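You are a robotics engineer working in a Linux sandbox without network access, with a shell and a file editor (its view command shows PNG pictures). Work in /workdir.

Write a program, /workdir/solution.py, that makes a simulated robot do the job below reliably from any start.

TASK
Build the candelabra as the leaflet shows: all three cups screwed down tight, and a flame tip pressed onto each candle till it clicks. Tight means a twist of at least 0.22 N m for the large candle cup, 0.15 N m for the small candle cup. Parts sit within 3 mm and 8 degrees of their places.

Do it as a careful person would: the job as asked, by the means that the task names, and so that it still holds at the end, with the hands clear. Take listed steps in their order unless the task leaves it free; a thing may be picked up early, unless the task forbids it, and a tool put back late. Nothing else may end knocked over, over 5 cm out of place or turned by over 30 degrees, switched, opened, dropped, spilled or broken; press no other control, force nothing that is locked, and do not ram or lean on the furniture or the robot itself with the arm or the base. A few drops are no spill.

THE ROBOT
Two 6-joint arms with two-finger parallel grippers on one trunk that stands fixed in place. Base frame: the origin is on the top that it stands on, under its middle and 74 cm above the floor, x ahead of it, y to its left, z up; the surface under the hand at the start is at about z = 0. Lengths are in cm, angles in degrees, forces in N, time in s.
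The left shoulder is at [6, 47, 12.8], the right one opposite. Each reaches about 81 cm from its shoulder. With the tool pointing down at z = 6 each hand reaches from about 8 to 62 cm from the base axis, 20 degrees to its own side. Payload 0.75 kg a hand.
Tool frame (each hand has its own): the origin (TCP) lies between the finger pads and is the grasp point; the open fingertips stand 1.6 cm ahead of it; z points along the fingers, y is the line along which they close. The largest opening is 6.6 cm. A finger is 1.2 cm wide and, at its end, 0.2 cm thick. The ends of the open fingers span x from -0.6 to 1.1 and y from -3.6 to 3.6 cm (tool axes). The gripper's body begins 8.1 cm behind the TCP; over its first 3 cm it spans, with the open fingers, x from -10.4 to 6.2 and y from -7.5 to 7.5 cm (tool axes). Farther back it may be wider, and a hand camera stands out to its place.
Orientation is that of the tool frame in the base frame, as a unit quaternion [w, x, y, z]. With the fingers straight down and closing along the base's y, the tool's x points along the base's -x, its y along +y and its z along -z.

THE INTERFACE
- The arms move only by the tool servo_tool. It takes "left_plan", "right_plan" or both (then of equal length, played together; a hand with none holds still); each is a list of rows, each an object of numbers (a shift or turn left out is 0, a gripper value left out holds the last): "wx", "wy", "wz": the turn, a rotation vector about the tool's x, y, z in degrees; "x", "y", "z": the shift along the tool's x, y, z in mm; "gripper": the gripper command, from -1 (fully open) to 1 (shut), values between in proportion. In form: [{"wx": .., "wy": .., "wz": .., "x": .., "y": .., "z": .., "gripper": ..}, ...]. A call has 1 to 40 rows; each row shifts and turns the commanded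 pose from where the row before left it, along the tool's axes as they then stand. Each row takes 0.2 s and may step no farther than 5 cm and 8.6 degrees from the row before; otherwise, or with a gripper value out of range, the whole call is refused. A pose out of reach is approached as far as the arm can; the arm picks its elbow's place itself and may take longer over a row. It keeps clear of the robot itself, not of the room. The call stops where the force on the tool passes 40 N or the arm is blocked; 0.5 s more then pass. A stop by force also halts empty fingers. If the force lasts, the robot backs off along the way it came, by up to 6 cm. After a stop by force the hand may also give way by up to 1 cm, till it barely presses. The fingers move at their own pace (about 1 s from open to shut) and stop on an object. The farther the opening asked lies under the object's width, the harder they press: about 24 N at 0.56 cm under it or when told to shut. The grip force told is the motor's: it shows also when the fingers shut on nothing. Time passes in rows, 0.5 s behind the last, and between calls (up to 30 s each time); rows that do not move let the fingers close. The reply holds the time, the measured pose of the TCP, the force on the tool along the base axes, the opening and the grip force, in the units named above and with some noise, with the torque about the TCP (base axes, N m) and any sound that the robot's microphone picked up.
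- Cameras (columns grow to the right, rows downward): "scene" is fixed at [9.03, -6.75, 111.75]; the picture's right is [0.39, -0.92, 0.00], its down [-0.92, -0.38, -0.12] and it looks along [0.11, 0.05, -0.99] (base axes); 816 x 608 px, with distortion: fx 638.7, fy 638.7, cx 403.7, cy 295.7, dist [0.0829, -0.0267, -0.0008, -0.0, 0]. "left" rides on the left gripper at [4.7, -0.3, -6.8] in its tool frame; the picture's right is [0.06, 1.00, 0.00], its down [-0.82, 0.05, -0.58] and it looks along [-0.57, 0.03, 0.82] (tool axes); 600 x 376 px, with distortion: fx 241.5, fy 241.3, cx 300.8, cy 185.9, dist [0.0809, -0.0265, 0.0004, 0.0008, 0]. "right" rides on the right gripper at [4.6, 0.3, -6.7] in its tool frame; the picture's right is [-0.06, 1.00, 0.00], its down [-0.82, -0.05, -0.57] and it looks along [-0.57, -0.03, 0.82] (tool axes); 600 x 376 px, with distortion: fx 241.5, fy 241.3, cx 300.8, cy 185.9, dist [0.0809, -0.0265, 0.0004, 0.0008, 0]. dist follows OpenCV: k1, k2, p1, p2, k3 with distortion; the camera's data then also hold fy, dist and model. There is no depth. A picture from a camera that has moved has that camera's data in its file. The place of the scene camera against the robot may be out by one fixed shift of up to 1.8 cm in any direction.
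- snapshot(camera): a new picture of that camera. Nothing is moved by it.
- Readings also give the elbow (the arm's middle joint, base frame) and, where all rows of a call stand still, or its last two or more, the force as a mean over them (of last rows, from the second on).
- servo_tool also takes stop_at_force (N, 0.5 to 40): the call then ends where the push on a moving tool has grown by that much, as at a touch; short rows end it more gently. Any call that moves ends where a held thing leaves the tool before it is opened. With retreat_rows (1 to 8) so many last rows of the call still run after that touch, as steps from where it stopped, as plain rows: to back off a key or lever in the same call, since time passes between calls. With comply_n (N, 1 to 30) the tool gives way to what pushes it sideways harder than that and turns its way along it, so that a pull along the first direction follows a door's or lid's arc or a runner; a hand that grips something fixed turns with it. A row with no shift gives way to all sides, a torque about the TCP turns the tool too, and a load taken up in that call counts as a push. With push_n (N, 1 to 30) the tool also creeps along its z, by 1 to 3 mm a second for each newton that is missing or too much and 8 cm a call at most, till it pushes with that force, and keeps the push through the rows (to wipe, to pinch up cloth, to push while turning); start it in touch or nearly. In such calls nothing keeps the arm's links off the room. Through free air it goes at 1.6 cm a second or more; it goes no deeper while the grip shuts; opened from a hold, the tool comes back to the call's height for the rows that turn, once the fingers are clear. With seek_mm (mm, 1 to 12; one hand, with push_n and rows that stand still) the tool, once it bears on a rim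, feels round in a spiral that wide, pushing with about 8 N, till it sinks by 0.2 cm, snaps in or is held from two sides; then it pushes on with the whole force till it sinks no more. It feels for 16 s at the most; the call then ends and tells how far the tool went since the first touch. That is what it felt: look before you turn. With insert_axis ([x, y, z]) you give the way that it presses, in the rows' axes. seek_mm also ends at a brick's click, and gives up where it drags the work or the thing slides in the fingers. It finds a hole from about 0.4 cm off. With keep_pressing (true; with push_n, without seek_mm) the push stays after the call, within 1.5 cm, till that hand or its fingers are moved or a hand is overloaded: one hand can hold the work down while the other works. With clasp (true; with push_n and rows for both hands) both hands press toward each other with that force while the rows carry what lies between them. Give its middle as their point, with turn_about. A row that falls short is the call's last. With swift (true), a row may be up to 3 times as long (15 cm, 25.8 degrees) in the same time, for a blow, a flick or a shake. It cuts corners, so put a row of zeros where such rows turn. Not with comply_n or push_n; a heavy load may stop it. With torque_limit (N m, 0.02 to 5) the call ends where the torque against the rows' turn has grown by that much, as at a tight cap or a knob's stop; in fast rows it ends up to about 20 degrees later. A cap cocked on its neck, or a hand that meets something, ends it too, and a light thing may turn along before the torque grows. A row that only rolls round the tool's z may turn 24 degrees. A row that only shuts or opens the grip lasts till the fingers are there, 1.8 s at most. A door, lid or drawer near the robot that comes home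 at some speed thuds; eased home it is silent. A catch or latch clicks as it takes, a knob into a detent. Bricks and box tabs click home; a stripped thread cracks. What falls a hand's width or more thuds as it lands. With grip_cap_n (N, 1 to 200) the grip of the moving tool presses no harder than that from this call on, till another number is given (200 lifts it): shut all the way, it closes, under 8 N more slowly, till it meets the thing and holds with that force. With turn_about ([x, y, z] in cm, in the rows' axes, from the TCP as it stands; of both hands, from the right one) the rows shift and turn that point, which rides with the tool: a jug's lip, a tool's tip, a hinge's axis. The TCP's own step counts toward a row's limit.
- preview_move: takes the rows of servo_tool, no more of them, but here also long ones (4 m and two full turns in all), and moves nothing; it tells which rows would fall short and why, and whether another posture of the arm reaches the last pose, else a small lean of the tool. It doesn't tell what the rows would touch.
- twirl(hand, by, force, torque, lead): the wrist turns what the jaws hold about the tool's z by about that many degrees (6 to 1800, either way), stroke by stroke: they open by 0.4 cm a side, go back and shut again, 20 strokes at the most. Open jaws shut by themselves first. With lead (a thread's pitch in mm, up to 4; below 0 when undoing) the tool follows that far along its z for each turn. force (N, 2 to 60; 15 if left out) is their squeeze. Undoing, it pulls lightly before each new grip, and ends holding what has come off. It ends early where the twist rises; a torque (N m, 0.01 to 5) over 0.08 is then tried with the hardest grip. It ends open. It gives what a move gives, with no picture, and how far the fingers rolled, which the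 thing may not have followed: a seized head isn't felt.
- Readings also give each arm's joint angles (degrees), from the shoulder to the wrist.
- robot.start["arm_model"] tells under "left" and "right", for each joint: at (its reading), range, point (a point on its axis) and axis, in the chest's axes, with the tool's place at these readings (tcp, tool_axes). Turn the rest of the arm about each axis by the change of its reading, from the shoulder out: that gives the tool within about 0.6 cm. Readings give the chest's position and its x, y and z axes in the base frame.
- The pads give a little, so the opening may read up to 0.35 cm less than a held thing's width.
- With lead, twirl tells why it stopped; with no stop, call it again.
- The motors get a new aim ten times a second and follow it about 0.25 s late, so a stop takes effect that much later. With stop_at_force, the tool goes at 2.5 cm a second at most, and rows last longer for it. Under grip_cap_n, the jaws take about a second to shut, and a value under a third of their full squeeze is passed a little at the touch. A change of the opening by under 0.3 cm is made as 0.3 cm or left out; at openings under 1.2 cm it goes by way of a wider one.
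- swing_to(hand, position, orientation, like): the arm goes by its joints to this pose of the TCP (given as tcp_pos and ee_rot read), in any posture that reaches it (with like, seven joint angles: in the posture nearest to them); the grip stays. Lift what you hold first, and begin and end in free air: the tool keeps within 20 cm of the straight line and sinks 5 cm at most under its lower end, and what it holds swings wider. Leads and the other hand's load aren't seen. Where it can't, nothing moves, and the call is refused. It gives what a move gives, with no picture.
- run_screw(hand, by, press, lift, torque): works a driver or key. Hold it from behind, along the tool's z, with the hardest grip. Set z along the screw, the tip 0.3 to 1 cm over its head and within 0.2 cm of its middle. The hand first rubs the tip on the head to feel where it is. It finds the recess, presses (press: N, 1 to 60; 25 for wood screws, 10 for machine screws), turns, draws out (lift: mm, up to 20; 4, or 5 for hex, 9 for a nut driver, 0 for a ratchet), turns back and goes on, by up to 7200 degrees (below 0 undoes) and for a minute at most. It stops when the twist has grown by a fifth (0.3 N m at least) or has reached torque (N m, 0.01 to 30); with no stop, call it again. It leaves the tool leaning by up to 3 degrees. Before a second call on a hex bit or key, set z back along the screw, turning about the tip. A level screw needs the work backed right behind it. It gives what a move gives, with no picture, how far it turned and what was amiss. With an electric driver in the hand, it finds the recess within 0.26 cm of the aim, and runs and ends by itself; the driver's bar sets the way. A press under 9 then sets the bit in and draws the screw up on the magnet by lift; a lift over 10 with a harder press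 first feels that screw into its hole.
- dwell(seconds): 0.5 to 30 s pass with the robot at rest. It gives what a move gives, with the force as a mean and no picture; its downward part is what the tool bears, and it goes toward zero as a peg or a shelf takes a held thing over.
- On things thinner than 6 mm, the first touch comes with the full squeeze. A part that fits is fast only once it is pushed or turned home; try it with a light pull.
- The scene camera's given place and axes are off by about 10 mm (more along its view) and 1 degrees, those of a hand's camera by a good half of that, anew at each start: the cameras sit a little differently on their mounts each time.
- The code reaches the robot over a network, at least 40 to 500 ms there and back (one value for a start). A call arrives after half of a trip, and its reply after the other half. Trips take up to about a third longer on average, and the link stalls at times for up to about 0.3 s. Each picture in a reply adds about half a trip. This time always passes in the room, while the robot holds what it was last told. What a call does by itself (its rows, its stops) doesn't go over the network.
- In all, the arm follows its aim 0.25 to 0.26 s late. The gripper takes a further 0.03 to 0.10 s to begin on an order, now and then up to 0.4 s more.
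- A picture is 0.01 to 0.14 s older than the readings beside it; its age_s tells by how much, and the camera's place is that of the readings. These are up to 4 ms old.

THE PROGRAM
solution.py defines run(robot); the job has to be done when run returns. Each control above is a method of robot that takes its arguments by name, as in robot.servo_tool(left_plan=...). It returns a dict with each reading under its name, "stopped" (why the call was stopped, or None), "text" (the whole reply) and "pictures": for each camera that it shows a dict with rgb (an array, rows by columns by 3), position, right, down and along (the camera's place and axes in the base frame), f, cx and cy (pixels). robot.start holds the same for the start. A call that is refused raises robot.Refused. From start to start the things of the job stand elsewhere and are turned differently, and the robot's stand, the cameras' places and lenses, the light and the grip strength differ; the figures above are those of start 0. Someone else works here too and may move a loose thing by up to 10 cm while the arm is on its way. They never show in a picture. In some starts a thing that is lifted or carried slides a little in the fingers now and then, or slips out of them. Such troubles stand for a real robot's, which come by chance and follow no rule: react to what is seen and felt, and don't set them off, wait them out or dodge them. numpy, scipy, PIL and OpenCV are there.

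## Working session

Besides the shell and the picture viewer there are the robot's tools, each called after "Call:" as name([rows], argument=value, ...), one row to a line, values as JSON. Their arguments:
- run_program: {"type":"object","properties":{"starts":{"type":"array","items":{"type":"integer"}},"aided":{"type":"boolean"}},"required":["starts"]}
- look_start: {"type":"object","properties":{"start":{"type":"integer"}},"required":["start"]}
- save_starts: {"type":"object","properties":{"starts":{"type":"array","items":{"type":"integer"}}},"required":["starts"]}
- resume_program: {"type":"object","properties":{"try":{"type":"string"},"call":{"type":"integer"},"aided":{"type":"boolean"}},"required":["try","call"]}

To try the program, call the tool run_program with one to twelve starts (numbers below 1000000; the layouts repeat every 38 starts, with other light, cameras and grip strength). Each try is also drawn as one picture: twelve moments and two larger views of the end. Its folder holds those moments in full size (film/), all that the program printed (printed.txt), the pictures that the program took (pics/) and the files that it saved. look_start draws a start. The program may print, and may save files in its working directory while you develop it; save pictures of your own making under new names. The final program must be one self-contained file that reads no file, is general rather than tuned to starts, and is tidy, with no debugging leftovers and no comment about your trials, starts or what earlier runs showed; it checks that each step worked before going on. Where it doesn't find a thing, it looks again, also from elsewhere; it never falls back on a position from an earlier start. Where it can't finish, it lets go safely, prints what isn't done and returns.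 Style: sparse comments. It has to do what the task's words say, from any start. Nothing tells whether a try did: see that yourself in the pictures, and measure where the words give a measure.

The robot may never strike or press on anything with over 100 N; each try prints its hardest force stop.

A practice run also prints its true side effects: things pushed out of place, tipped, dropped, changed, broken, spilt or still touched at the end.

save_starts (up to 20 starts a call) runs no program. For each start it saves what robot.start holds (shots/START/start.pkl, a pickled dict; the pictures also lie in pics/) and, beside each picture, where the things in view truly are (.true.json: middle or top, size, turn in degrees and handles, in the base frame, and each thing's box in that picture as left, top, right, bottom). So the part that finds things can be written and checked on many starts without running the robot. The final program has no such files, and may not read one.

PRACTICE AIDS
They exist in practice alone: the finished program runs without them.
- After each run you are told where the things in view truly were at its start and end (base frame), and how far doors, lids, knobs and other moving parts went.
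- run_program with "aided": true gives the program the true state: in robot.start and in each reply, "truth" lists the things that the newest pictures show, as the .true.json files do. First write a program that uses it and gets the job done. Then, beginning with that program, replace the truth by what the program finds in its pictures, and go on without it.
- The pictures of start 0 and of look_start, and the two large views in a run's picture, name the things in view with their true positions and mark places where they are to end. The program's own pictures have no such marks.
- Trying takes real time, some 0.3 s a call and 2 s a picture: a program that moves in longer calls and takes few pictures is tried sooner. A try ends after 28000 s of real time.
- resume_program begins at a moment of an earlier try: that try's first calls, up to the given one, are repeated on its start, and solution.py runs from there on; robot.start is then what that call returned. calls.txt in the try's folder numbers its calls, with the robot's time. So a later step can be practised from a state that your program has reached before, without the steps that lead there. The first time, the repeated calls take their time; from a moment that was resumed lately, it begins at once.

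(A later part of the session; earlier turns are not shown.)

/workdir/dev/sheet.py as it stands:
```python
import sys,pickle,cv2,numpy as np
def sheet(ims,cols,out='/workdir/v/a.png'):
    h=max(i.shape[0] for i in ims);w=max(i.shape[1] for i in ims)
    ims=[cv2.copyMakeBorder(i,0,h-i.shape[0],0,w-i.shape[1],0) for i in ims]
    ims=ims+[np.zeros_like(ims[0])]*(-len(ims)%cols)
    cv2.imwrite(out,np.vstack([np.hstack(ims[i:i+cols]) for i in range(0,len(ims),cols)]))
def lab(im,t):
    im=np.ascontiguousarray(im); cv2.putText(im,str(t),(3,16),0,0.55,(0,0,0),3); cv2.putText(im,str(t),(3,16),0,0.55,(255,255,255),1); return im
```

```bash
cd /workdir; ls; wc -l src/*.py; ls runs | tail -15; cat dev/lg.sh; cat dev/show.py
```

```text
dev
pics
runs
shots
solution.py
src
src_046
src_1130
src_1430
start0
v
    96 src/a_geom.py
   127 src/b_shapes.py
    66 src/c_parts.py
   217 src/d_vision.py
   307 src/e_arm.py
   115 src/f_plan.py
   334 src/g_find.py
   210 src/h_bench.py
   126 src/i_grasp.py
   165 src/j_skills.py
   174 src/k_fetch.py
   360 src/l_build.py
  2297 total
044_start88
044_start89
044_start91
045_start76
046_start100
046_start101
046_start102
046_start104
046_start105
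046_start106
046_start92
046_start93
046_start95
046_start97
046_start98
#!/bin/bash
# lg.sh RUN from to [width]
awk -F'[# ]' -v a=$2 -v b=$3 '$2>=a && $2<=b' /workdir/runs/$1/debug.txt | sed -E 's/array//g; s/np.float64//g; s/ +/ /g; s/\[ /[/g; s/ \]/]/g; s/[()]//g; s/servo_tool stopped in //; s/; the commanded pose is now the measured one//' | cut -c1-${4:-220}
import sys,glob; sys.path.insert(0,'/workdir/dev')
from sheet import *
fs=[f for p in sys.argv[2:] for f in sorted(glob.glob(f'/workdir/runs/{sys.argv[1]}/n*{p}*.jpg'))]
ims=[]
for f in fs:
    im=cv2.imread(f); k=420/im.shape[0]; ims.append(lab(cv2.resize(im,None,fx=k,fy=k,interpolation=cv2.INTER_AREA),f.split('/')[-1]))
rows=[[]]
for im in ims:
    if sum(i.shape[1] for i in rows[-1])+im.shape[1]>1900 and rows[-1]: rows.append([])
    rows[-1].append(im)
sheet([np.hstack(r) for r in rows],1)
```

```bash
cd /workdir; cat src/l_build.py
```

```text
# ---------------------------------------------------------------- building

# Per step: the kind, the index in the work of the part that carries it, its place there,
# how far over that place it meets its seat, and how far it may be left to slide by itself.
Step = collections.namedtuple('Step', 'kind host place lead fall', defaults=[0])
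ROD, PITCH = 19.7, 0.125
STEPS = [Step(kind, 0, shift(z * Z), ROD - z, fall) for kind, z, fall in
         (('vase', 3, 5), ('bead', 7.8, 4), ('hub', 9.8, 3), ('upper column', 12.55, 0), ('large pan', 18.15, 0),
          ('large cup', 18.53, 0))]
STEPS += [Step('arm', 3, turn(Z * a) @ shift((SOCKET, 0, 0.3)), 2.45) for a in (0, 180)]
STEPS += [Step(kind, host, shift((STUD, 0, z)), 6.63 - z) for kind, z in (('small pan', 5.21), ('small cup', 5.59))
          for host in (7, 8)]
STEPS += [Step('candle', host, shift(1.62 * Z), 1.78, 0.3) for host in (11, 12, 6)]
STEPS += [Step('flame', host, shift(6.15 * Z), 0.57) for host in (13, 14, 15)]
BRACED = ('large cup', 'small pan', 'small cup', 'flame')
TORQUES = {'large cup': 0.22, 'small cup': 0.15}
PLAY = {'arm': (0.04, 1, 1.5), 'candle': ((0.1, 0.1, 0.03), 1, 0)}


class Builder(Fetcher):
    def choose_site(self, foot):
        """Where the candelabra is to stand, its arms along x, so that both hands reach it and few parts are in the way."""
        options = []
        for x, y in [foot.pose[:2, 3], *corners(range(18, 29), [*range(-14, -5), *range(6, 15)])]:
            site = shift((x, y, 0)) @ turn(Z * -4 * np.sign(y))
            if cKDTree(self.fixed[:, :2]).query(footprint(site)[:, :2])[0].min() > 1:
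                cost = len(self.in_the_way(site, foot)) + (abs(x - 23) / 3) ** 3 + (abs(abs(y) - 10) / 3.5) ** 3 + 0.5 * (y > 0)
                way = norm(site[:2, 3] - foot.pose[:2, 3])
                options.append((cost + 0.5 * (way > 0) + way / 30, site))
        return min(options, key=first)[1]

    def in_the_way(self, site, foot):
        tree = cKDTree(footprint(site)[:, :2])
        return [part for part in self.loose() if part is not foot and part.cloud()[:, 2].min() < 1
                and tree.query(part.cloud()[:, :2])[0].min() < 1.8]

    def prepare(self):
        """Clears the site and stands the foot on it."""
        foot = self.stock('foot')[0]
        self.site = self.choose_site(foot)
        note('site', self.site[:3, 3], foot.pose[:3, 3], [p.kind for p in self.in_the_way(self.site, foot)])
        for part in sorted(self.in_the_way(self.site, foot), key=lambda p: -p.centre[2]):
            self.put_aside(part)
        if norm(foot.pose[:2, 3] - self.site[:2, 3]) > 1:
            self.set_down(self.fetch([foot], Seat(resting('foot', self.site[:3, 3]))))
        self.site = placed(self.site, foot.pose[:3, 3] * [1, 1, 0])
        foot.chain = [Var(level(self.site), (0.4, 0.4, 0.15), (0.5, 0.5, 2)), shift(-WAIST * Z)]
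        self.work = [foot]

    def stock(self, kind):
        if not self.loose(kind):
            self.search(kind)
        if not self.loose(kind):
            raise Trouble(f'no {kind} is to be found')
        return self.loose(kind)

    def seat(self, step):
        place = self.work[step.host].pose @ step.place
        if step.kind == 'arm':
            return Seat([place], step.lead + 1, headings=SIDEWAYS)
        if step.kind == 'hub':
            return Seat([place @ turn(Z * a) for a in (-5, 0, 5, 175, 180, 185)], step.lead + 2.5, step.fall, TILTS[:4])
        return Seat([place @ spin for spin in SPINS], step.lead + 2.5, step.fall, (0,) if step.kind in TORQUES else TILTS)

    def bring(self, step):
        """Fetches a part and starts it on its seat."""
        host = self.work[step.host]
        plan = self.fetch(self.stock(step.kind), self.seat(step))
        arm, place = plan.arm, inv(host.pose) @ plan.pose
        self.focus = plan.pose[:3, 3]
        (self.plug if step.kind == 'arm' else self.thread)(plan, host, place @ shift(step.lead * Z))
        arm.way_out = []
        self.work.append(arm.held)
        arm.held.mount(host, place, *PLAY.get(step.kind, (0.03, 0.4, 0)))
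        return arm, plan.fall

    def brace(self, arm, load):
        """Holds the foot down with shut fingertips, away from the point where the other hand works."""
        foot, options = self.work[0].pose[:3, 3], []
        busy = np.vstack([pillar(*load[:2], 4, load[2], load[2] + 7), pillar(*load[:2], 10, load[2] + 7, load[2] + 18)])
        still = Space(arm, self.obstacles(self.work[0]), 0)
        moving = Space(arm, np.vstack([busy, self.other(arm).cloud()]), 0)
        for spot in foot + ring(3.9, 1.72, 1.4):
            for aside, tilt, roll in itertools.product((-35, 0, 35), (25, 35, 45), range(0, 360, 45)):
                T = placed(pointing(bearing(foot - spot) + aside, tilt, roll), spot) @ shift(-1.6 * Z)
                cost = 0.04 * (spot - foot)[:2] @ (load - foot)[:2] + (tilt / 45) ** 2
                options += [(cost + strain(q) + 3 * (q[4] < 0), T, q) for q in arm.solutions(T)]
        best = np.inf, None, None
        for cost, T, q in sorted(options, key=first):
            if cost + 1.5 > best[0]:
                break
            above = shift(2.5 * Z) @ T
            room = min(still.gaps(T)[1], *still.gaps(above), still.forearm_gap(q), min(moving.gaps(above)) - 1,
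                       moving.forearm_gap(q) - 2)
            if room > 1 and cost + 4.5 / min(room, 3) < best[0]:
                best = cost + 4.5 / min(room, 3), T, q
        _, T, q = best
        if T is None:
            raise Trouble(f'the {arm.name} hand finds no place to hold the foot down')
        arm.grip(0)
        self.go(arm, arm.posture(shift(2.5 * Z) @ T, q))
        arm.way_out = [shift(2.5 * Z) @ T]
        arm.creep(T, -Z, (1.7, 1, 0.5, 0.2, 0), 1.6 * Z)
        arm.press(-Z, 10, 15, keep_pressing=True)
        note('braced', arm, best[0], T, q)

    def thread(self, plan, host, mouth):
        """Starts a round part on its rod, or in its cup."""
        arm = plan.arm
        self.go(arm, arm.posture(shift(2.5 * Z) @ host.pose @ mouth @ inv(arm.hold), plan.put))
        if arm.held.kind in BRACED:
            self.brace(self.other(arm), (host.pose @ mouth)[:3, 3])
        for _ in range(3):
            self.check_hold(arm)
            hover, sights = shift(2.5 * Z) @ host.pose @ mouth @ inv(arm.hold), []
            for T in self.viewpoints(arm, hover, (host.pose @ mouth)[:3, 3]):
                arm.slide(T)
                sights.append(self.look(arm))
            self.gauge(arm, sights, (host.pose @ mouth)[:3, 3])
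            target, point = host.pose @ mouth, arm.hold[:3, 3]
            goal, way = target @ inv(arm.hold), -target[:3, 2]
            sway = arm.sway(goal, way, point)
            arm.slide(shift(-2.5 * way) @ placed(turn(2.5 * sway) @ target, target[:3, 3]) @ inv(arm.hold))
            arm.way_out = [arm.pose]
            depth = -arm.creep(goal, way, np.r_[2.15, 1.8, 1.5, np.arange(1.2, -0.81, -0.25)], point, 0.3, 0.4, sway)
            note('entered', arm, depth)
            if depth < 0.3 and not self.link.clicks:
                note('reply', arm.press(way, 5, seek_mm=4))
                depth = -arm.error(goal, point)[0] @ way
                note('entered', arm, depth)
            if depth >= 0.3 or self.link.clicks:
                return
            self.back_out(arm)
        raise Trouble(f'the {arm.held.kind} does not go on')

    def plug(self, plan, hub, mouth):
        """Starts a candle arm's peg in its socket: in from the side, under the pan, with the other hand watching."""
        arm, watcher = plan.arm, self.other(plan.arm)

        def tool(out, up):
            return hub.pose @ mouth @ shift((out, 0, up)) @ inv(arm.hold)

        def watch(unlike):
            patch = np.vstack([corners((-0.4, 0.4), (-0.4, 0.4), (0.1, 1, 2.5)), ring(2.6, 0.1, 2) - SOCKET * X])
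            swept = [apply(tool(0, up) @ inv(arm.pose), arm.cloud()) for up in (0.8, -2.4)]
            self.go(watcher, self.vantage(watcher, apply(hub.pose @ mouth, patch), swept, unlike))

        def measure(*earlier):
            sights = [self.look(arm), self.look(watcher), *earlier]
            self.check_hold(arm, sights[0])
            self.gauge(arm, sights, (hub.pose @ mouth)[:3, 3])
            return twist(inv(hub.pose @ mouth) @ arm.pose @ arm.hold)

        self.go(arm, arm.posture(tool(3.5, 1.1), plan.put))
        watcher.grip(WIDEST)
        watch(apply(hub.pose @ mouth, 9 * X))
        measure()
        arm.way_out = [tool(0.3, 0.9), tool(3.5, 1.1)]
        arm.slide(tool(1.5, 1.1), pace=0.7)
        for count in range(4):
            arm.slide(tool(0.1, 1.1), 0.15, 0.5)
            earlier = [self.look(watcher)] if count else []
            if earlier:
                watch(earlier[0].pose[:3, 3])
            note('peg', measure(*earlier))
            point = arm.hold[:3, 3]
            arm.creep(tool(0, 0), -Z, (0.7, 0.6, 0.5, 0.4, 0.3, 0.15, 0, -0.2, -0.4, -0.6), point, 0.1, 0.3)
            for _ in range(3):
                peg = measure()
                note('peg', peg)
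                note('entered', arm, -peg[2])
                if peg[2] < -0.3 and norm(peg[:2]) < 0.25 and norm(peg[3:5]) < 4:
                    return
                if norm(peg[:2]) > 0.4 or norm(peg[3:]) > 6:
                    break
                point = arm.hold[:3, 3]
                arm.feel(tool(0, 0), point)
                arm.creep(tool(0, 0), -Z, arm.error(tool(0, 0), point)[0] @ -Z - np.array([0.15, 0.3, 0.5]), point, 9, 0.1)
            arm.creep(shift(0.9 * Z) @ arm.pose, Z, (0.7, 0.5, 0.25, 0, 0), point)
        raise Trouble('the peg does not go into its socket')

    def back_out(self, arm):
        while arm.way_out:
            arm.slide(arm.way_out.pop(0), pace=0.7)

    def take_again(self, step, part):
        """Grips a part that is on its seat but not yet home."""
        seat = self.seat(step)
        plan = cheapest(self.choosers(part), part.pose, Seat([part.pose], 0, 0, seat.tilts, seat.headings))
        if plan is None:
            raise Trouble(f'neither hand can take the {part.kind} where it sits')
        self.take(plan, part)
        if step.kind in BRACED:
            self.brace(self.other(plan.arm), part.pose[:3, 3])
        return plan.arm, step.fall and 1

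    def height(self, arm, step):
        """How far the held part is over its place."""
        return (inv(self.work[step.host].pose @ step.place) @ arm.pose @ arm.hold)[2, 3]

    def slide_home(self, arm, step, fall):
        place = self.work[step.host].pose @ step.place
        place = placed(aligned(arm.pose @ arm.hold, place[:3, 2]), place[:3, 3]) if step.kind != 'arm' else place
        for lean in (1, 1.5, 2, 2, 2.5, 2.5):
            if self.height(arm, step) < fall + 0.2:
                return
            heights = np.r_[np.arange(self.height(arm, step) - 0.6, fall + 0.5, -0.6), fall + 0.25, fall + 0.05]
            if self.lower(arm, place, heights, 99, 0.6 if step.host else 1.0, 0.3) > fall + 0.2:
                note('stuck', self.height(arm, step), arm.link.readings[arm.name + '_force'])
                arm.rock(apply(arm.hold, Z), lean)
            note('down', self.height(arm, step))

    def regrip(self, arm, axis):
        """Lets go of the cup, turns the wrist back, and grips again on the cup's axis."""
        arm.grip(gape(arm.held.kind, 1.4))
        arm.roll(-150 - arm.joints[5], 20)
        goal = placed(aligned(arm.pose, -Z), axis)
        for _ in range(5):
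            gap, angle = arm.error(goal, Z)
            if norm(gap[:2]) < 0.08 and abs(gap[2]) < 0.2:
                break
            arm.push(0.7 * gap, 0.4 * angle)
        note('regrip', 10 * gap, angle)
        arm.grip(0)
        if not arm.holds(arm.held):
            raise Trouble(f'the fingers missed the {arm.held.kind}')

    def tighten(self, arm, needed):
        """Turns on by little steps. True once the wrist's torque is well over what is needed, or stays over it."""
        torques = [0]
        while len(torques) < 30 and arm.joints[5] < 168:
            arm.roll(2, 3)
            torques.append(arm.torque)
            note('fine', arm, needed)
            if min(torques[-2:]) > needed + 0.14 or sum(torque > needed + 0.06 for torque in torques) >= 12:
                arm.roll(-2, 3)
                return True
        return False

    def screw(self, arm, step):
        """Turns the held cup down, stroke by stroke, until it takes its torque beyond the wrist's own friction."""
        idle, turned = [], 0
        for _ in range(10):
            start = arm.joints[5]
            if start < 120 and arm.roll(150 - start, 12 if turned < 950 else 6, 0.25, torque_limit=0.1):
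                idle.append(arm.torque)
            elif start < 120 and self.tighten(arm, TORQUES[step.kind] + np.median(idle or [0.15])):
                return
            turned += arm.joints[5] - start
            note('stroke', turned, idle)
            height = GRIPS[step.kind].point[2] + 0.8 + max(0, 0.45 - turned * PITCH / 360)
            self.regrip(arm, apply(self.work[step.host].pose @ step.place, height * Z))
        raise Trouble(f'the {step.kind} does not get tight')

    def snap(self, arm):
        """Presses the held flame on, harder and harder, till it clicks."""
        for force in (8, 14, 20, 26):
            if self.link.clicks:
                return
            note('reply', arm.press(-Z, force, 6))
            note('entered', arm, force)
        if not self.link.clicks:
            raise Trouble('the flame does not click')

    def confirm(self, arm, step, part):
        """Looks whether the part sits in its place."""
        link, nominal = part.chain[-1], part.chain[-1].prior
        patch = apply(part.pose, CLOUDS[part.kind].clip(None, [99, 99, 2.5 + 4 * (part.kind == 'arm')])[::7])
        arm.grip(WIDEST) if self.space(arm).room(arm.joints) > 2 else None
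        self.go(arm, self.vantage(arm, part.centre + 1.3 * (patch - part.centre)))
        arm.grip(WIDEST)
        sight, best = self.look(arm), (0, nominal)
        with spreads([link], np.array([1, 1, 10, 2, 2, 1])):
            for height in np.arange(0, step.lead, 0.5):
                link.T = link.prior = nominal @ shift(height * Z)
                best = max(best, (self.gauge(arm, [sight], part.centre).get(part, 0), link.T), key=first)
                if best[0] > 0.55:
                    break
        score, link.T = best
        link.prior, error = nominal, twist(inv(nominal) @ link.T)
        note('confirm', part, score, error)
        if score < 0.4:
            self.work.remove(part)
            self.parts.remove(part)
            raise Trouble(f'the {part.kind} is not on its seat')
        if error[2] > 0.2:
            link.prior, part.fast = link.T, False
            raise Trouble(f'the {part.kind} sits {error[2]:.1f} cm too high')

    def fit(self, number):
        """Does one step of the leaflet, or what is left of it."""
        step, arm = STEPS[number - 1], self.arms[int(self.site[1, 3] < 0)]
        self.link.clicks = 0
        if len(self.work) == number or not self.work[number].fast:
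            arm, fall = self.bring(step) if len(self.work) == number else self.take_again(step, self.work[number])
            if step.kind in TORQUES:
                self.screw(arm, step)
            elif step.kind == 'flame':
                self.snap(arm)
            else:
                self.slide_home(arm, step, fall)
            arm.held.fast = step.kind in ('flame', *TORQUES)
            self.release(arm)
            self.back_out(self.other(arm))
            self.rest(self.other(arm))
        part = self.work[number]
        part.chain[-1].prior = part.chain[-1].T = placed(part.chain[-1].prior, step.place[:3, 3])
        if step.kind in ('hub', *TORQUES):
            self.overlook(arm)
        self.confirm(arm, step, part)

    def let_go(self):
        """Empties the hands without dropping anything, and draws them back."""
        for arm in sorted(self.arms, key=lambda arm: not arm.held):
            arm.forget_aim()
            if arm.held in self.work:
                self.release(arm)
            elif arm.held and arm.opening < max(0.3, GRIPS[arm.held.kind].width - 0.9):
                self.parts.remove(arm.held)
                arm.held = None
            elif not arm.held and arm.way_out and arm.opening > 0.3:
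                arm.grip(min(arm.opening + 1.5, WIDEST))
            self.back_out(arm)
        for arm in self.arms:
            if arm.held:
                self.rest(self.other(arm))
                self.put_aside(arm.held, arm)

    def attempt(self, action, *arguments):
        for count in range(10):
            try:
                if count:
                    self.let_go()
                    self.search()
                return action(*arguments)
            except Trouble as trouble:
                print(f'Trouble: {trouble}.')
                note('trouble', self, trouble)
        raise Trouble('it went wrong too often')


def run(robot):
    builder, done = Builder(robot), 0
    try:
        builder.survey()
        note('checkpoint', builder, 'survey')
        builder.attempt(builder.prepare)
        for number in range(1, len(STEPS) + 1):
            note('checkpoint', builder, 'step')
            builder.attempt(builder.fit, number)
            done = number
    except Trouble as trouble:
        print(f'Giving up: {trouble}. Not fitted: {", ".join(step.kind for step in STEPS[done:])}.')
        with contextlib.suppress(Trouble):
            builder.let_go()
    for arm in builder.arms:
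        with contextlib.suppress(Trouble):
            builder.rest(arm)
    if done == len(STEPS):
        print('The candelabra is built.')
```

```bash
cd /workdir; cat src/a_geom.py src/c_parts.py src/e_arm.py
```

```text
"""Builds the candelabra. Lengths are in cm, angles in degrees, poses are 4x4 matrices."""
import collections
import contextlib
import copy
import functools
import itertools
import math

import cv2
import numpy as np
from numpy.linalg import norm
from scipy import ndimage, optimize
from scipy.spatial import ConvexHull, cKDTree
from scipy.spatial.transform import Rotation

X, Y, Z = np.eye(3)


def first(row):
    return row[0]


def unit(v):
    return v / np.maximum(norm(v, axis=-1, keepdims=True), 1e-12)


def wrap(angle):
    return (angle + 180) % 360 - 180


def bearing(v):
    return np.degrees(np.arctan2(v[1], v[0]))


def between(a, b):
    return np.degrees(np.arccos(np.clip(unit(a) @ unit(b), -1, 1)))


def shift(v):
    T = np.eye(4)
    T[:3, 3] = v
    return T


def turn(v):
    T = np.eye(4)
    T[:3, :3] = cv2.Rodrigues(np.radians(v, dtype=float))[0]
    return T


def motion(v):
    return shift(v[:3]) @ turn(v[3:])


def twist(T):
    return np.r_[T[:3, 3], Rotation.from_matrix(T[:3, :3]).as_rotvec(degrees=True)]


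def inv(T):
    out = np.eye(4)
    out[:3, :3] = T[:3, :3].T
    out[:3, 3] = -T[:3, 3] @ T[:3, :3]
    return out


def apply(T, points):
    return points @ T[:3, :3].T + T[:3, 3]


def placed(T, position):
    out = T.copy()
    out[:3, 3] = position
    return out


def aligned(T, axis):
    """T turned about its origin by the least angle that lays its z along axis."""
    return placed(turn(unit(np.cross(T[:3, 2], axis)) * between(T[:3, 2], axis)) @ T, T[:3, 3])


def blend(A, B, t):
    return A @ motion(twist(inv(A) @ B) * t)


def pointing(heading, tilt=0, roll=0):
    """Tool orientation: fingers down, then tilted toward the heading, then rolled."""
    return turn(Z * heading) @ turn(Y * (180 - tilt)) @ turn(Z * roll)


def corners(*spans):
    return np.array(list(itertools.product(*spans)), float)


def along(a, b, step):
    n = max(1, int(np.ceil(norm(b - a) / step)))
    return a + (b - a) * ((np.arange(n) + 0.5) / n)[:, None]
# ---------------------------------------------------------------- the parts
# Each stands upright on its origin. A candle arm's origin is the end of its peg, and it reaches along x.

BORE, SOCKET, STUD = 0.43, 1.76, 6.36


def bored(*profile):
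    return [(BORE, 0), *profile, (BORE, profile[-1][1])]


def turned(*lathes):
    return [(lathe, np.eye(4)) for lathe in lathes]


def pan(radius, bore):
    return turned(Lathe([(bore, 0), (1.05, 0), (radius, 0.45), (radius, 1.08), (radius - 0.17, 1.08),
                         (radius - 0.17, 0.55), (1.05, 0.38), (bore, 0.38)]))


def cup(radius, bore):
    return turned(Lathe([(bore, 0), (0.79, 0), (0.79, 0.68), (radius, 1.2), (radius, 3.05), (radius + 0.15, 3.32),
                         (radius + 0.15, 3.4), (1.13, 3.4), (1.13, 1.62), (0, 1.62), (0, 1), (bore, 1)]))


SHAPES = {
    'foot': turned(Lathe([(0, 0), (6, 0), (6, 0.6), (5.5, 0.92), (4.75, 1.2), (4.75, 1.42), (1.7, 2.5), (1.7, 3), (0, 3)]),
                   Lathe([(0, 3), (0.39, 3), (0.39, 19.6), (0.3, 19.7), (0, 19.7)], STEEL)),
    'vase': turned(Lathe(bored((1.6, 0), (1.6, 0.4), (0.95, 0.8), (1.72, 1.8), (1.88, 2.5), (1.73, 3.1), (0.92, 4.25),
                               (1.3, 4.5), (1.3, 4.8)))),
    'bead': turned(Lathe(bored((0.9, 0), (1.45, 0.42), (1.6, 1), (1.45, 1.58), (0.9, 2)))),
    'hub': turned(Lathe(bored((2.5, 0), (2.7, 0.2), (2.7, 2.55), (2.5, 2.75))))
    + [(Hull(corners((-0.41, 0.41), (-0.41, 0.41), (2.74, 2.755)), DARK), shift(X * x)) for x in (SOCKET, -SOCKET)],
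    'upper column': turned(Lathe(bored((1.1, 0), (1.1, 0.4), (0.75, 0.8), (1.04, 2), (1.05, 3.6), (0.76, 5),
                                       (1.1, 5.3), (1.1, 5.6)))),
    'large pan': pan(2.9, 0.44),
    'arm': turned(Hull(corners((-0.4, 0.4), (-0.4, 0.4), (0, 2.95))),
                  Tube([(0, 0, 2.95), (0.17, 0, 3.5), (0.53, 0, 3.8), (1.32, 0, 4.05), (3.42, 0, 2.99), (4.69, 0, 2.91),
                        (5.89, 0, 3.27), (STUD, 0, 3.9)], 0.38))
    + [(Lathe([(0, 3.79), (0.46, 3.79), (0.9, 4.2), (0.9, 5.18), (0, 5.18)]), shift(X * STUD)),
       (Lathe([(0, 5.18), (0.29, 5.18), (0.29, 6.63), (0, 6.63)], STEEL), shift(X * STUD))],
    'small pan': pan(2.3, 0.34),
    'large cup': cup(1.65, 0.4),
    'small cup': cup(1.35, 0.3),
    'candle': turned(Lathe([(0, 0), (1, 0), (1, 6.15), (0, 6.15)], IVORY),
                     Lathe([(0, 6.15), (0.29, 6.15), (0.29, 6.72), (0, 6.72)], DARK)),
    'flame': turned(Lathe([(0, 0), (0.7, 0), (0.7, 1), (0.76, 1.42), (0.47, 2.25), (0.12, 3), (0, 3)])),
}


CLOUDS = {kind: np.vstack([apply(T, shape.cloud) for shape, T in shapes]) for kind, shapes in SHAPES.items()}

# The gripper in tool axes. A finger's y counts from the side of the opening.
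FINGER_END = [(0.85, 0, 1.6), (-0.2, 0, 1.6)] + [(x, y, -2.5) for x in (1.68, -1.63) for y in (0.39, 1.75)]
FINGER_ROOT = FINGER_END[2:] + [(x, y, z) for x, z in ((2.9, -4), (2.9, -6.5), (-2.6, -5), (-2.4, -7))
                                for y in (0.45, 2.6)]
FINGERS = [[(Hull(np.array(points) * [1, side, 1], DARK), side) for side in (1, -1)]
           for points in (FINGER_END, FINGER_ROOT)]
BOXES = np.array([[(-2.4, 2.4), (-7.5, 7.5), (-9.4, -6.9)], [(-10.4, -2), (-2.4, 2.4), (-13.6, -8.3)],
                  [(2, 6.3), (-1.2, 1.2), (-9.5, -6)], [(-3.2, 3.2), (-3.5, 3.5), (-23, -9)]])
HOUSING = turned(*(Hull(corners(*box), DARK) for box in BOXES))
FOREARM = np.array([[(-3.5, 3.5), (-4, 4), (-4, 32)]])
WIDEST = 6.6


def fingers(opening, pieces=FINGERS):
    return [(hull, shift(Y * side * opening / 2)) for piece in pieces for hull, side in piece]
# ---------------------------------------------------------------- the arms

AXES = (Z, Y, Y, Z, Y, Z)
LINKS = [shift(v) for v in (0, 0, (6, 0, 30), (0, 0, 30), 0, 0)]
HAND = shift((0, 0, 20))
LIMITS = np.array([[-175, -104, 2, -175, -105, -175], [175, 70, 178, 175, 126, 175]])
FRICTION = np.array([0.35, 0.8, 0.6, 0.4, 0.3, 0.6])
SWAYS = 1.8 * unit(corners(*[range(-2, 3)] * 3))


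class Trouble(Exception):
    """A step did not work out."""


def forward(q, count=6):
    T = np.eye(4)
    for link, axis, angle in zip(LINKS[:count], AXES, q):
        T = T @ link @ turn(axis * angle)
    return T @ HAND if count == 6 else T


def backward(T):
    """Joint angles, with the wrist bent either way, for a tool pose seen from the shoulder."""
    (x, y, z), upper = (T[:3, 3] - 20 * T[:3, 2]).tolist(), math.hypot(6, 30)
    bend = (x * x + y * y + z * z - upper ** 2 - 900) / (60 * upper)
    if abs(bend) > 1:
        return []
    bend, lean, swing = math.acos(bend), math.atan2(6, 30), math.atan2(y, x)
    rise = math.atan2(math.hypot(x, y), z) - math.atan2(30 * math.sin(bend), upper + 30 * math.cos(bend))
    c, s, u, v = math.cos(swing), math.sin(swing), math.cos(rise + bend), math.sin(rise + bend)
    M = (np.array([[c * u, s * u, -v], [-s, c, 0], [c * v, s * v, u]]) @ T[:3, :3]).tolist()
    wrist = math.atan2(M[1][2], M[0][2]), math.atan2(math.hypot(M[0][2], M[1][2]), M[2][2]), math.atan2(M[2][1], -M[2][0])
    *q, a, b, c = map(math.degrees, (swing, rise - lean, bend + lean, *wrist))
    return [np.array([*q, a, b, c]), np.array([*q, wrap(a + 180), -b, wrap(c + 180)])]


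def nearest(options, q):
    return min(options, key=lambda other: abs(other - q).sum(), default=None)


def sag(q):
    """How far the motors' aim has to lead the joints against the arm's weight."""
    return np.array([0, -0.025 * np.hypot(*forward(q, 4)[:2, 3]), -0.55, 0, 0, 0])


class Link:
    """The line to the robot, with its latest readings."""

    def __init__(self, robot):
        self.robot, self.readings, self.clicks = robot, robot.start, 0

    def call(self, name, **arguments):
        try:
            reply = getattr(self.robot, name)(**arguments)
        except self.robot.Refused as refusal:
            raise Trouble(f'{name} was refused: {refusal}') from refusal
        if 'left_tcp_pos' in reply:
            self.readings = reply
        self.clicks += any(sound in str(reply.get('heard')) for sound in ('click', 'snap'))
        return reply


class Arm:
    """One arm. 'Read' poses are the robot's own; all others are corrected by the calibration."""

    def __init__(self, link, name, side):
        self.link, self.name, self.side = link, name, side
        self.shoulder = shift((6, 47 * side, 12.8))
        self.base = Var(self.shoulder, (0.5, 0.3, 0.1), 0.5)
        self.offsets = [Var(np.eye(4), 0, 2 * axis) for axis in AXES]
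        self.mount = Var(inv(self.read) @ told_pose(link.readings['pictures'][name]), 0.6, 0.3)
        self.correction = np.zeros(6)
        self.held = self.hold = self.table = self.last_sight = None
        self.way_out = []
        self.forget_aim()

    @property
    def read(self):
        w, x, y, z = self.link.readings[self.name + '_ee_rot']
        T = shift(self.link.readings[self.name + '_tcp_pos'])
        T[:3, :3] = Rotation.from_quat([x, y, z, w]).as_matrix()
        return T

    @property
    def joints(self):
        mirror = -self.side
        return np.delete(self.link.readings[self.name + '_joint angles'], 2) * [mirror, 1, 1, mirror, 1, mirror]

    @property
    def opening(self):
        return self.link.readings[self.name + '_gripper_width']

    @property
    def torque(self):
        return self.link.readings[self.name + '_wrist_torque'][2]

    @property
    def pose(self):
        return resolve(self.chain())[0]

    def chain(self):
        q, links = self.joints, [self.base]
        for link, axis, angle, offset in zip(LINKS, AXES, q, self.offsets):
            links += [link @ turn(axis * angle), offset]
        return links + [HAND @ inv(self.shoulder @ forward(q)) @ self.read]

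    def calibration(self):
        return [self.base, self.mount, *self.offsets]

    def adopt_calibration(self):
        self.correction = np.array([twist(offset.T)[3:] @ axis for offset, axis in zip(self.offsets, AXES)])

    def frame(self, q, count=6):
        return self.base.T @ forward(q + self.correction, count)

    def solutions(self, T, margin=4):
        options = [q - self.correction for q in backward(inv(self.base.T) @ T)]
        return [q for q in options if q[2] > 20 and np.minimum(q - LIMITS[0], LIMITS[1] - q).min() > margin]

    def posture(self, T, like):
        q = nearest(self.solutions(T, 1), like)
        if q is None or abs(q - like).max() > 70:
            raise Trouble(f'the {self.name} arm does not reach that far')
        return q

    def forget_aim(self):
        self.aim = self.shoulder @ forward(self.joints + sag(self.joints))

    def play(self, aims, **options):
        """Sends the motors' aim through these read poses. False if the robot stopped short."""
        steps = [twist(inv(A) @ B) * [10, 10, 10, 1, 1, 1] for A, B in zip([self.aim] + aims, aims)]
        rows = [dict(zip(('x', 'y', 'z', 'wx', 'wy', 'wz'), map(float, step))) for step in steps]
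        for k in range(0, len(rows), 40):
            reply = self.link.call('servo_tool', **{self.name + '_plan': rows[k:k + 40]}, **options)
            if reply['stopped']:
                self.forget_aim()
                if 'left the tool' in reply['stopped']:
                    raise Trouble(f'the {self.name} hand lost its load')
                return False
        self.aim = aims[-1]
        return True

    def travel(self, goal):
        """Moves the joints straight to goal. False if they came to rest elsewhere."""
        q, lead = self.joints + sag(self.joints), goal + sag(goal)
        if q[4] * goal[4] < 0:
            self.swing(lead)
            return abs(self.joints - goal).max() < 8
        tracked = nearest(backward(inv(self.shoulder) @ self.aim), q)
        if tracked is not None and abs(tracked - q).max() < 5:
            q = q + np.clip(tracked - q, -FRICTION, FRICTION)
        self.aim = self.shoulder @ forward(q)
        dense = [forward(q + (lead - q) * t) for t in np.linspace(0, 1, 9)]
        pace = max(max(norm(d[:3]) / 4, norm(d[3:]) / 7.5) for d in (twist(inv(A) @ B) for A, B in zip(dense, dense[1:])))
        slowness = 3 if self.held and self.held.kind == 'foot' else 1
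        count = int(slowness * max(8 * pace, abs(lead - q).max() / 10)) + 1
        shares = np.r_[0.35, np.arange(1, count), count - 0.35, count, count] / count
        if not self.play([self.shoulder @ forward(q + (lead - q) * t) for t in shares]):
            raise Trouble('the arm met something on its way')
        note('travel', self, goal)
        return abs(self.joints - goal).max() < 8

    def swing(self, q):
        T = self.shoulder @ forward(q)
        like = np.insert(q * [-self.side, 1, 1, -self.side, 1, -self.side], 2, 0)
        orientation = np.roll(Rotation.from_matrix(T[:3, :3]).as_quat(), 1)
        self.link.call('swing_to', hand=self.name, position=T[:3, 3].tolist(), orientation=orientation.tolist(), like=like.tolist())
        self.aim = T
        note('travel', self, q, 1)

    def push(self, shift_by, turn_by=np.zeros(3), pace=2.0, **options):
        """Shifts and turns the aim by so much, in base axes."""
        q = self.joints
        back = (self.shoulder @ forward(q) @ inv(self.frame(q)))[:3, :3]
        goal = placed(turn(back @ turn_by) @ self.aim, self.aim[:3, 3] + back @ shift_by)
        count = int(max(norm(shift_by) / pace, norm(turn_by) / 7)) + 1
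        return self.play([blend(self.aim, goal, (k + 1) / count) for k in range(count)], **options)

    def error(self, goal, point=np.zeros(3)):
        """The shift that a point in tool axes still has to make, and the tool's turn, in base axes."""
        now = self.pose
        return apply(goal, point) - apply(now, point), twist(goal @ inv(now))[3:]

    def slide(self, goal, within=0.3, pace=2.0):
        """Goes straight to a pose nearby."""
        for _ in range(4):
            gap, angle = self.error(goal)
            if norm(gap) > 12 or norm(angle) > 30:
                raise Trouble('the hand is not where it should be')
            if norm(gap) < within and norm(angle) < 1:
                return
            if not self.push(gap, angle, pace):
                raise Trouble('the hand met something')

    def sway(self, goal, way, point):
        """A turn per cm of approach that keeps every joint moving, so that none sticks and lags."""
        centre = shift(apply(goal, point))
        moves = [np.eye(4), shift(-way)] + [centre @ turn(axis) @ inv(centre) for axis in (X, Y, Z)]
        postures = [nearest(self.solutions(M @ goal, -20), self.joints) for M in moves]
        if any(q is None for q in postures):
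            return np.zeros(3)
        rates = np.array(postures[1:]) - postures[0]
        return SWAYS[abs(rates[0] + SWAYS @ rates[1:])[:, :5].min(1).argmax()]

    def creep(self, goal, way, distances, point=np.zeros(3), free=0.0, give=0.3, sway=np.zeros(3), leak=0.0):
        """Closes in on goal along a way, in steps that keep a point of the tool on its line.

        Nearer than free, it stops where the tool falls behind by give. Returns the distance left.
        """
        due = self.error(goal, point)[0] @ way
        for count, distance in enumerate(distances):
            gap, angle = self.error(goal, point)
            left, gain = gap @ way, 0.8 if count < 3 else 0.55
            if due <= free and left - due > give:
                return left
            ahead = due - distance + (left - due) * (gain if due > free else leak)
            angle = 0.5 * gain * (angle + sway * due) + sway * (distance - due)
            swing = np.cross(np.radians(angle), self.pose[:3, :3] @ point)
            if not self.push(gain * (gap - left * way) + ahead * way - swing, angle, 0.5):
                raise Trouble('the hand met something')
            note('creep', self, goal, point, way, distance)
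            due = distance
        return self.error(goal, point)[0] @ way

    def feel(self, goal, point):
        """Shoves a point of the tool, which bears on a rim, about goal until it sinks in."""
        start = self.error(goal, point)[0][2]
        for _ in range(8):
            gap, angle = self.error(goal, point)
            note('creep', self, goal, point, -Z, 9)
            if gap[2] > start + 0.2:
                return
            swing = np.cross(np.radians(0.2 * angle), self.pose[:3, :3] @ point)
            self.push(0.15 * unit(gap * [1, 1, 0]) - swing, 0.2 * angle, 0.05)

    def rock(self, point, lean):
        """Rocks the tool once round, about a point in its axes."""
        pivot = shift(apply(self.aim, point))
        self.play([pivot @ turn(v) @ inv(pivot) @ self.aim for v in [*ring(lean, 0, 0.8 * lean), lean * X, 0 * X]])

    def press(self, way, force, rows=2, **options):
        """Lets the robot push along a way with this force."""
        axis = (way @ self.pose[:3, :3]).tolist()
        reply = self.link.call('servo_tool', **{self.name + '_plan': [{}] * rows}, push_n=force, insert_axis=axis, **options)
        self.forget_aim()
        return reply

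    def roll(self, angle, pace, sink=0.0, **options):
        """Turns the last joint alone, by pace a row."""
        shares = np.linspace(0, 1, int(abs(angle) / pace) + 2)[1:]
        return self.play([self.aim @ turn(Z * angle * t) @ shift(Z * sink * t) for t in shares], **options)

    def grip(self, opening, force=200):
        if abs(opening - self.opening) < 0.1:
            return
        plan = [{'gripper': float(np.clip(1 - 2 * opening / WIDEST, -1, 1))}]
        self.link.call('servo_tool', **{self.name + '_plan': plan}, grip_cap_n=force)

    def look(self):
        """A new picture, and the chain to the hand as it stood then."""
        picture = self.link.call('snapshot', camera=self.name)['pictures'][self.name]
        hand = self.chain() + [Var(np.eye(4), 0.08, 0.15)]
        sight = Sight(picture, hand + [self.mount], [Body(fingers(self.opening), hand, 0.06)])
        sight.arm, sight.hand, self.last_sight = self, hand, sight
        return sight

    def imagine(self, T, blockers=()):
        """The camera's view if the tool stood at T."""
        view = copy.copy(self.last_sight)
        view.chain = [T, self.mount]
        view.bodies = [Body(fingers(self.opening), [T], 0.2), *blockers]
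        if self.held:
            view.bodies.append(Body(SHAPES[self.held.kind], [T, self.hold], 0.2))
        return view

    def body(self):
        return Body(fingers(self.opening) + HOUSING, self.chain(), 0.15)

    def bodies(self):
        forearm = Body(turned(Hull(corners(*FOREARM[0]))), [self.frame(self.joints, 3)], 0.15)
        return [self.body(), forearm] + ([Body(SHAPES[self.held.kind], [self.pose, self.hold], 0)] if self.held else [])

    def holds(self, part):
        return abs(self.opening - GRIPS[part.kind].width) < 0.5

    def hold_links(self, swing):
        grip = shift(GRIPS[self.held.kind].point)
        point = shift((self.hold @ grip)[:3, 3])
        spin = {'hub': 3 * Z, 'arm': (0, swing / 2, 3)}.get(self.held.kind, 0)
        return [Var(point, 0.3, (1, swing, 1)), Var(inv(point) @ self.hold @ grip, 0, spin), inv(grip)]

    def load(self):
        return apply(self.hold, CLOUDS[self.held.kind]) if self.held else None

    def cloud(self):
        forearm = np.vstack([ring(4, z, 2.5) for z in np.arange(-4, 33, 2.5)])
        points = np.vstack([apply(T, hull.cloud) for hull, T in self.body().shapes])
        if self.held:
            points = np.vstack([points, self.load()])
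        return thinned(np.vstack([apply(self.pose, points), apply(self.frame(self.joints, 3), forearm)]), 0.8)


def told_pose(picture):
    u, _, v = np.linalg.svd(np.column_stack([picture['right'], picture['down'], picture['along']]))
    T = shift(picture['position'])
    T[:3, :3] = u @ v
    return T
```

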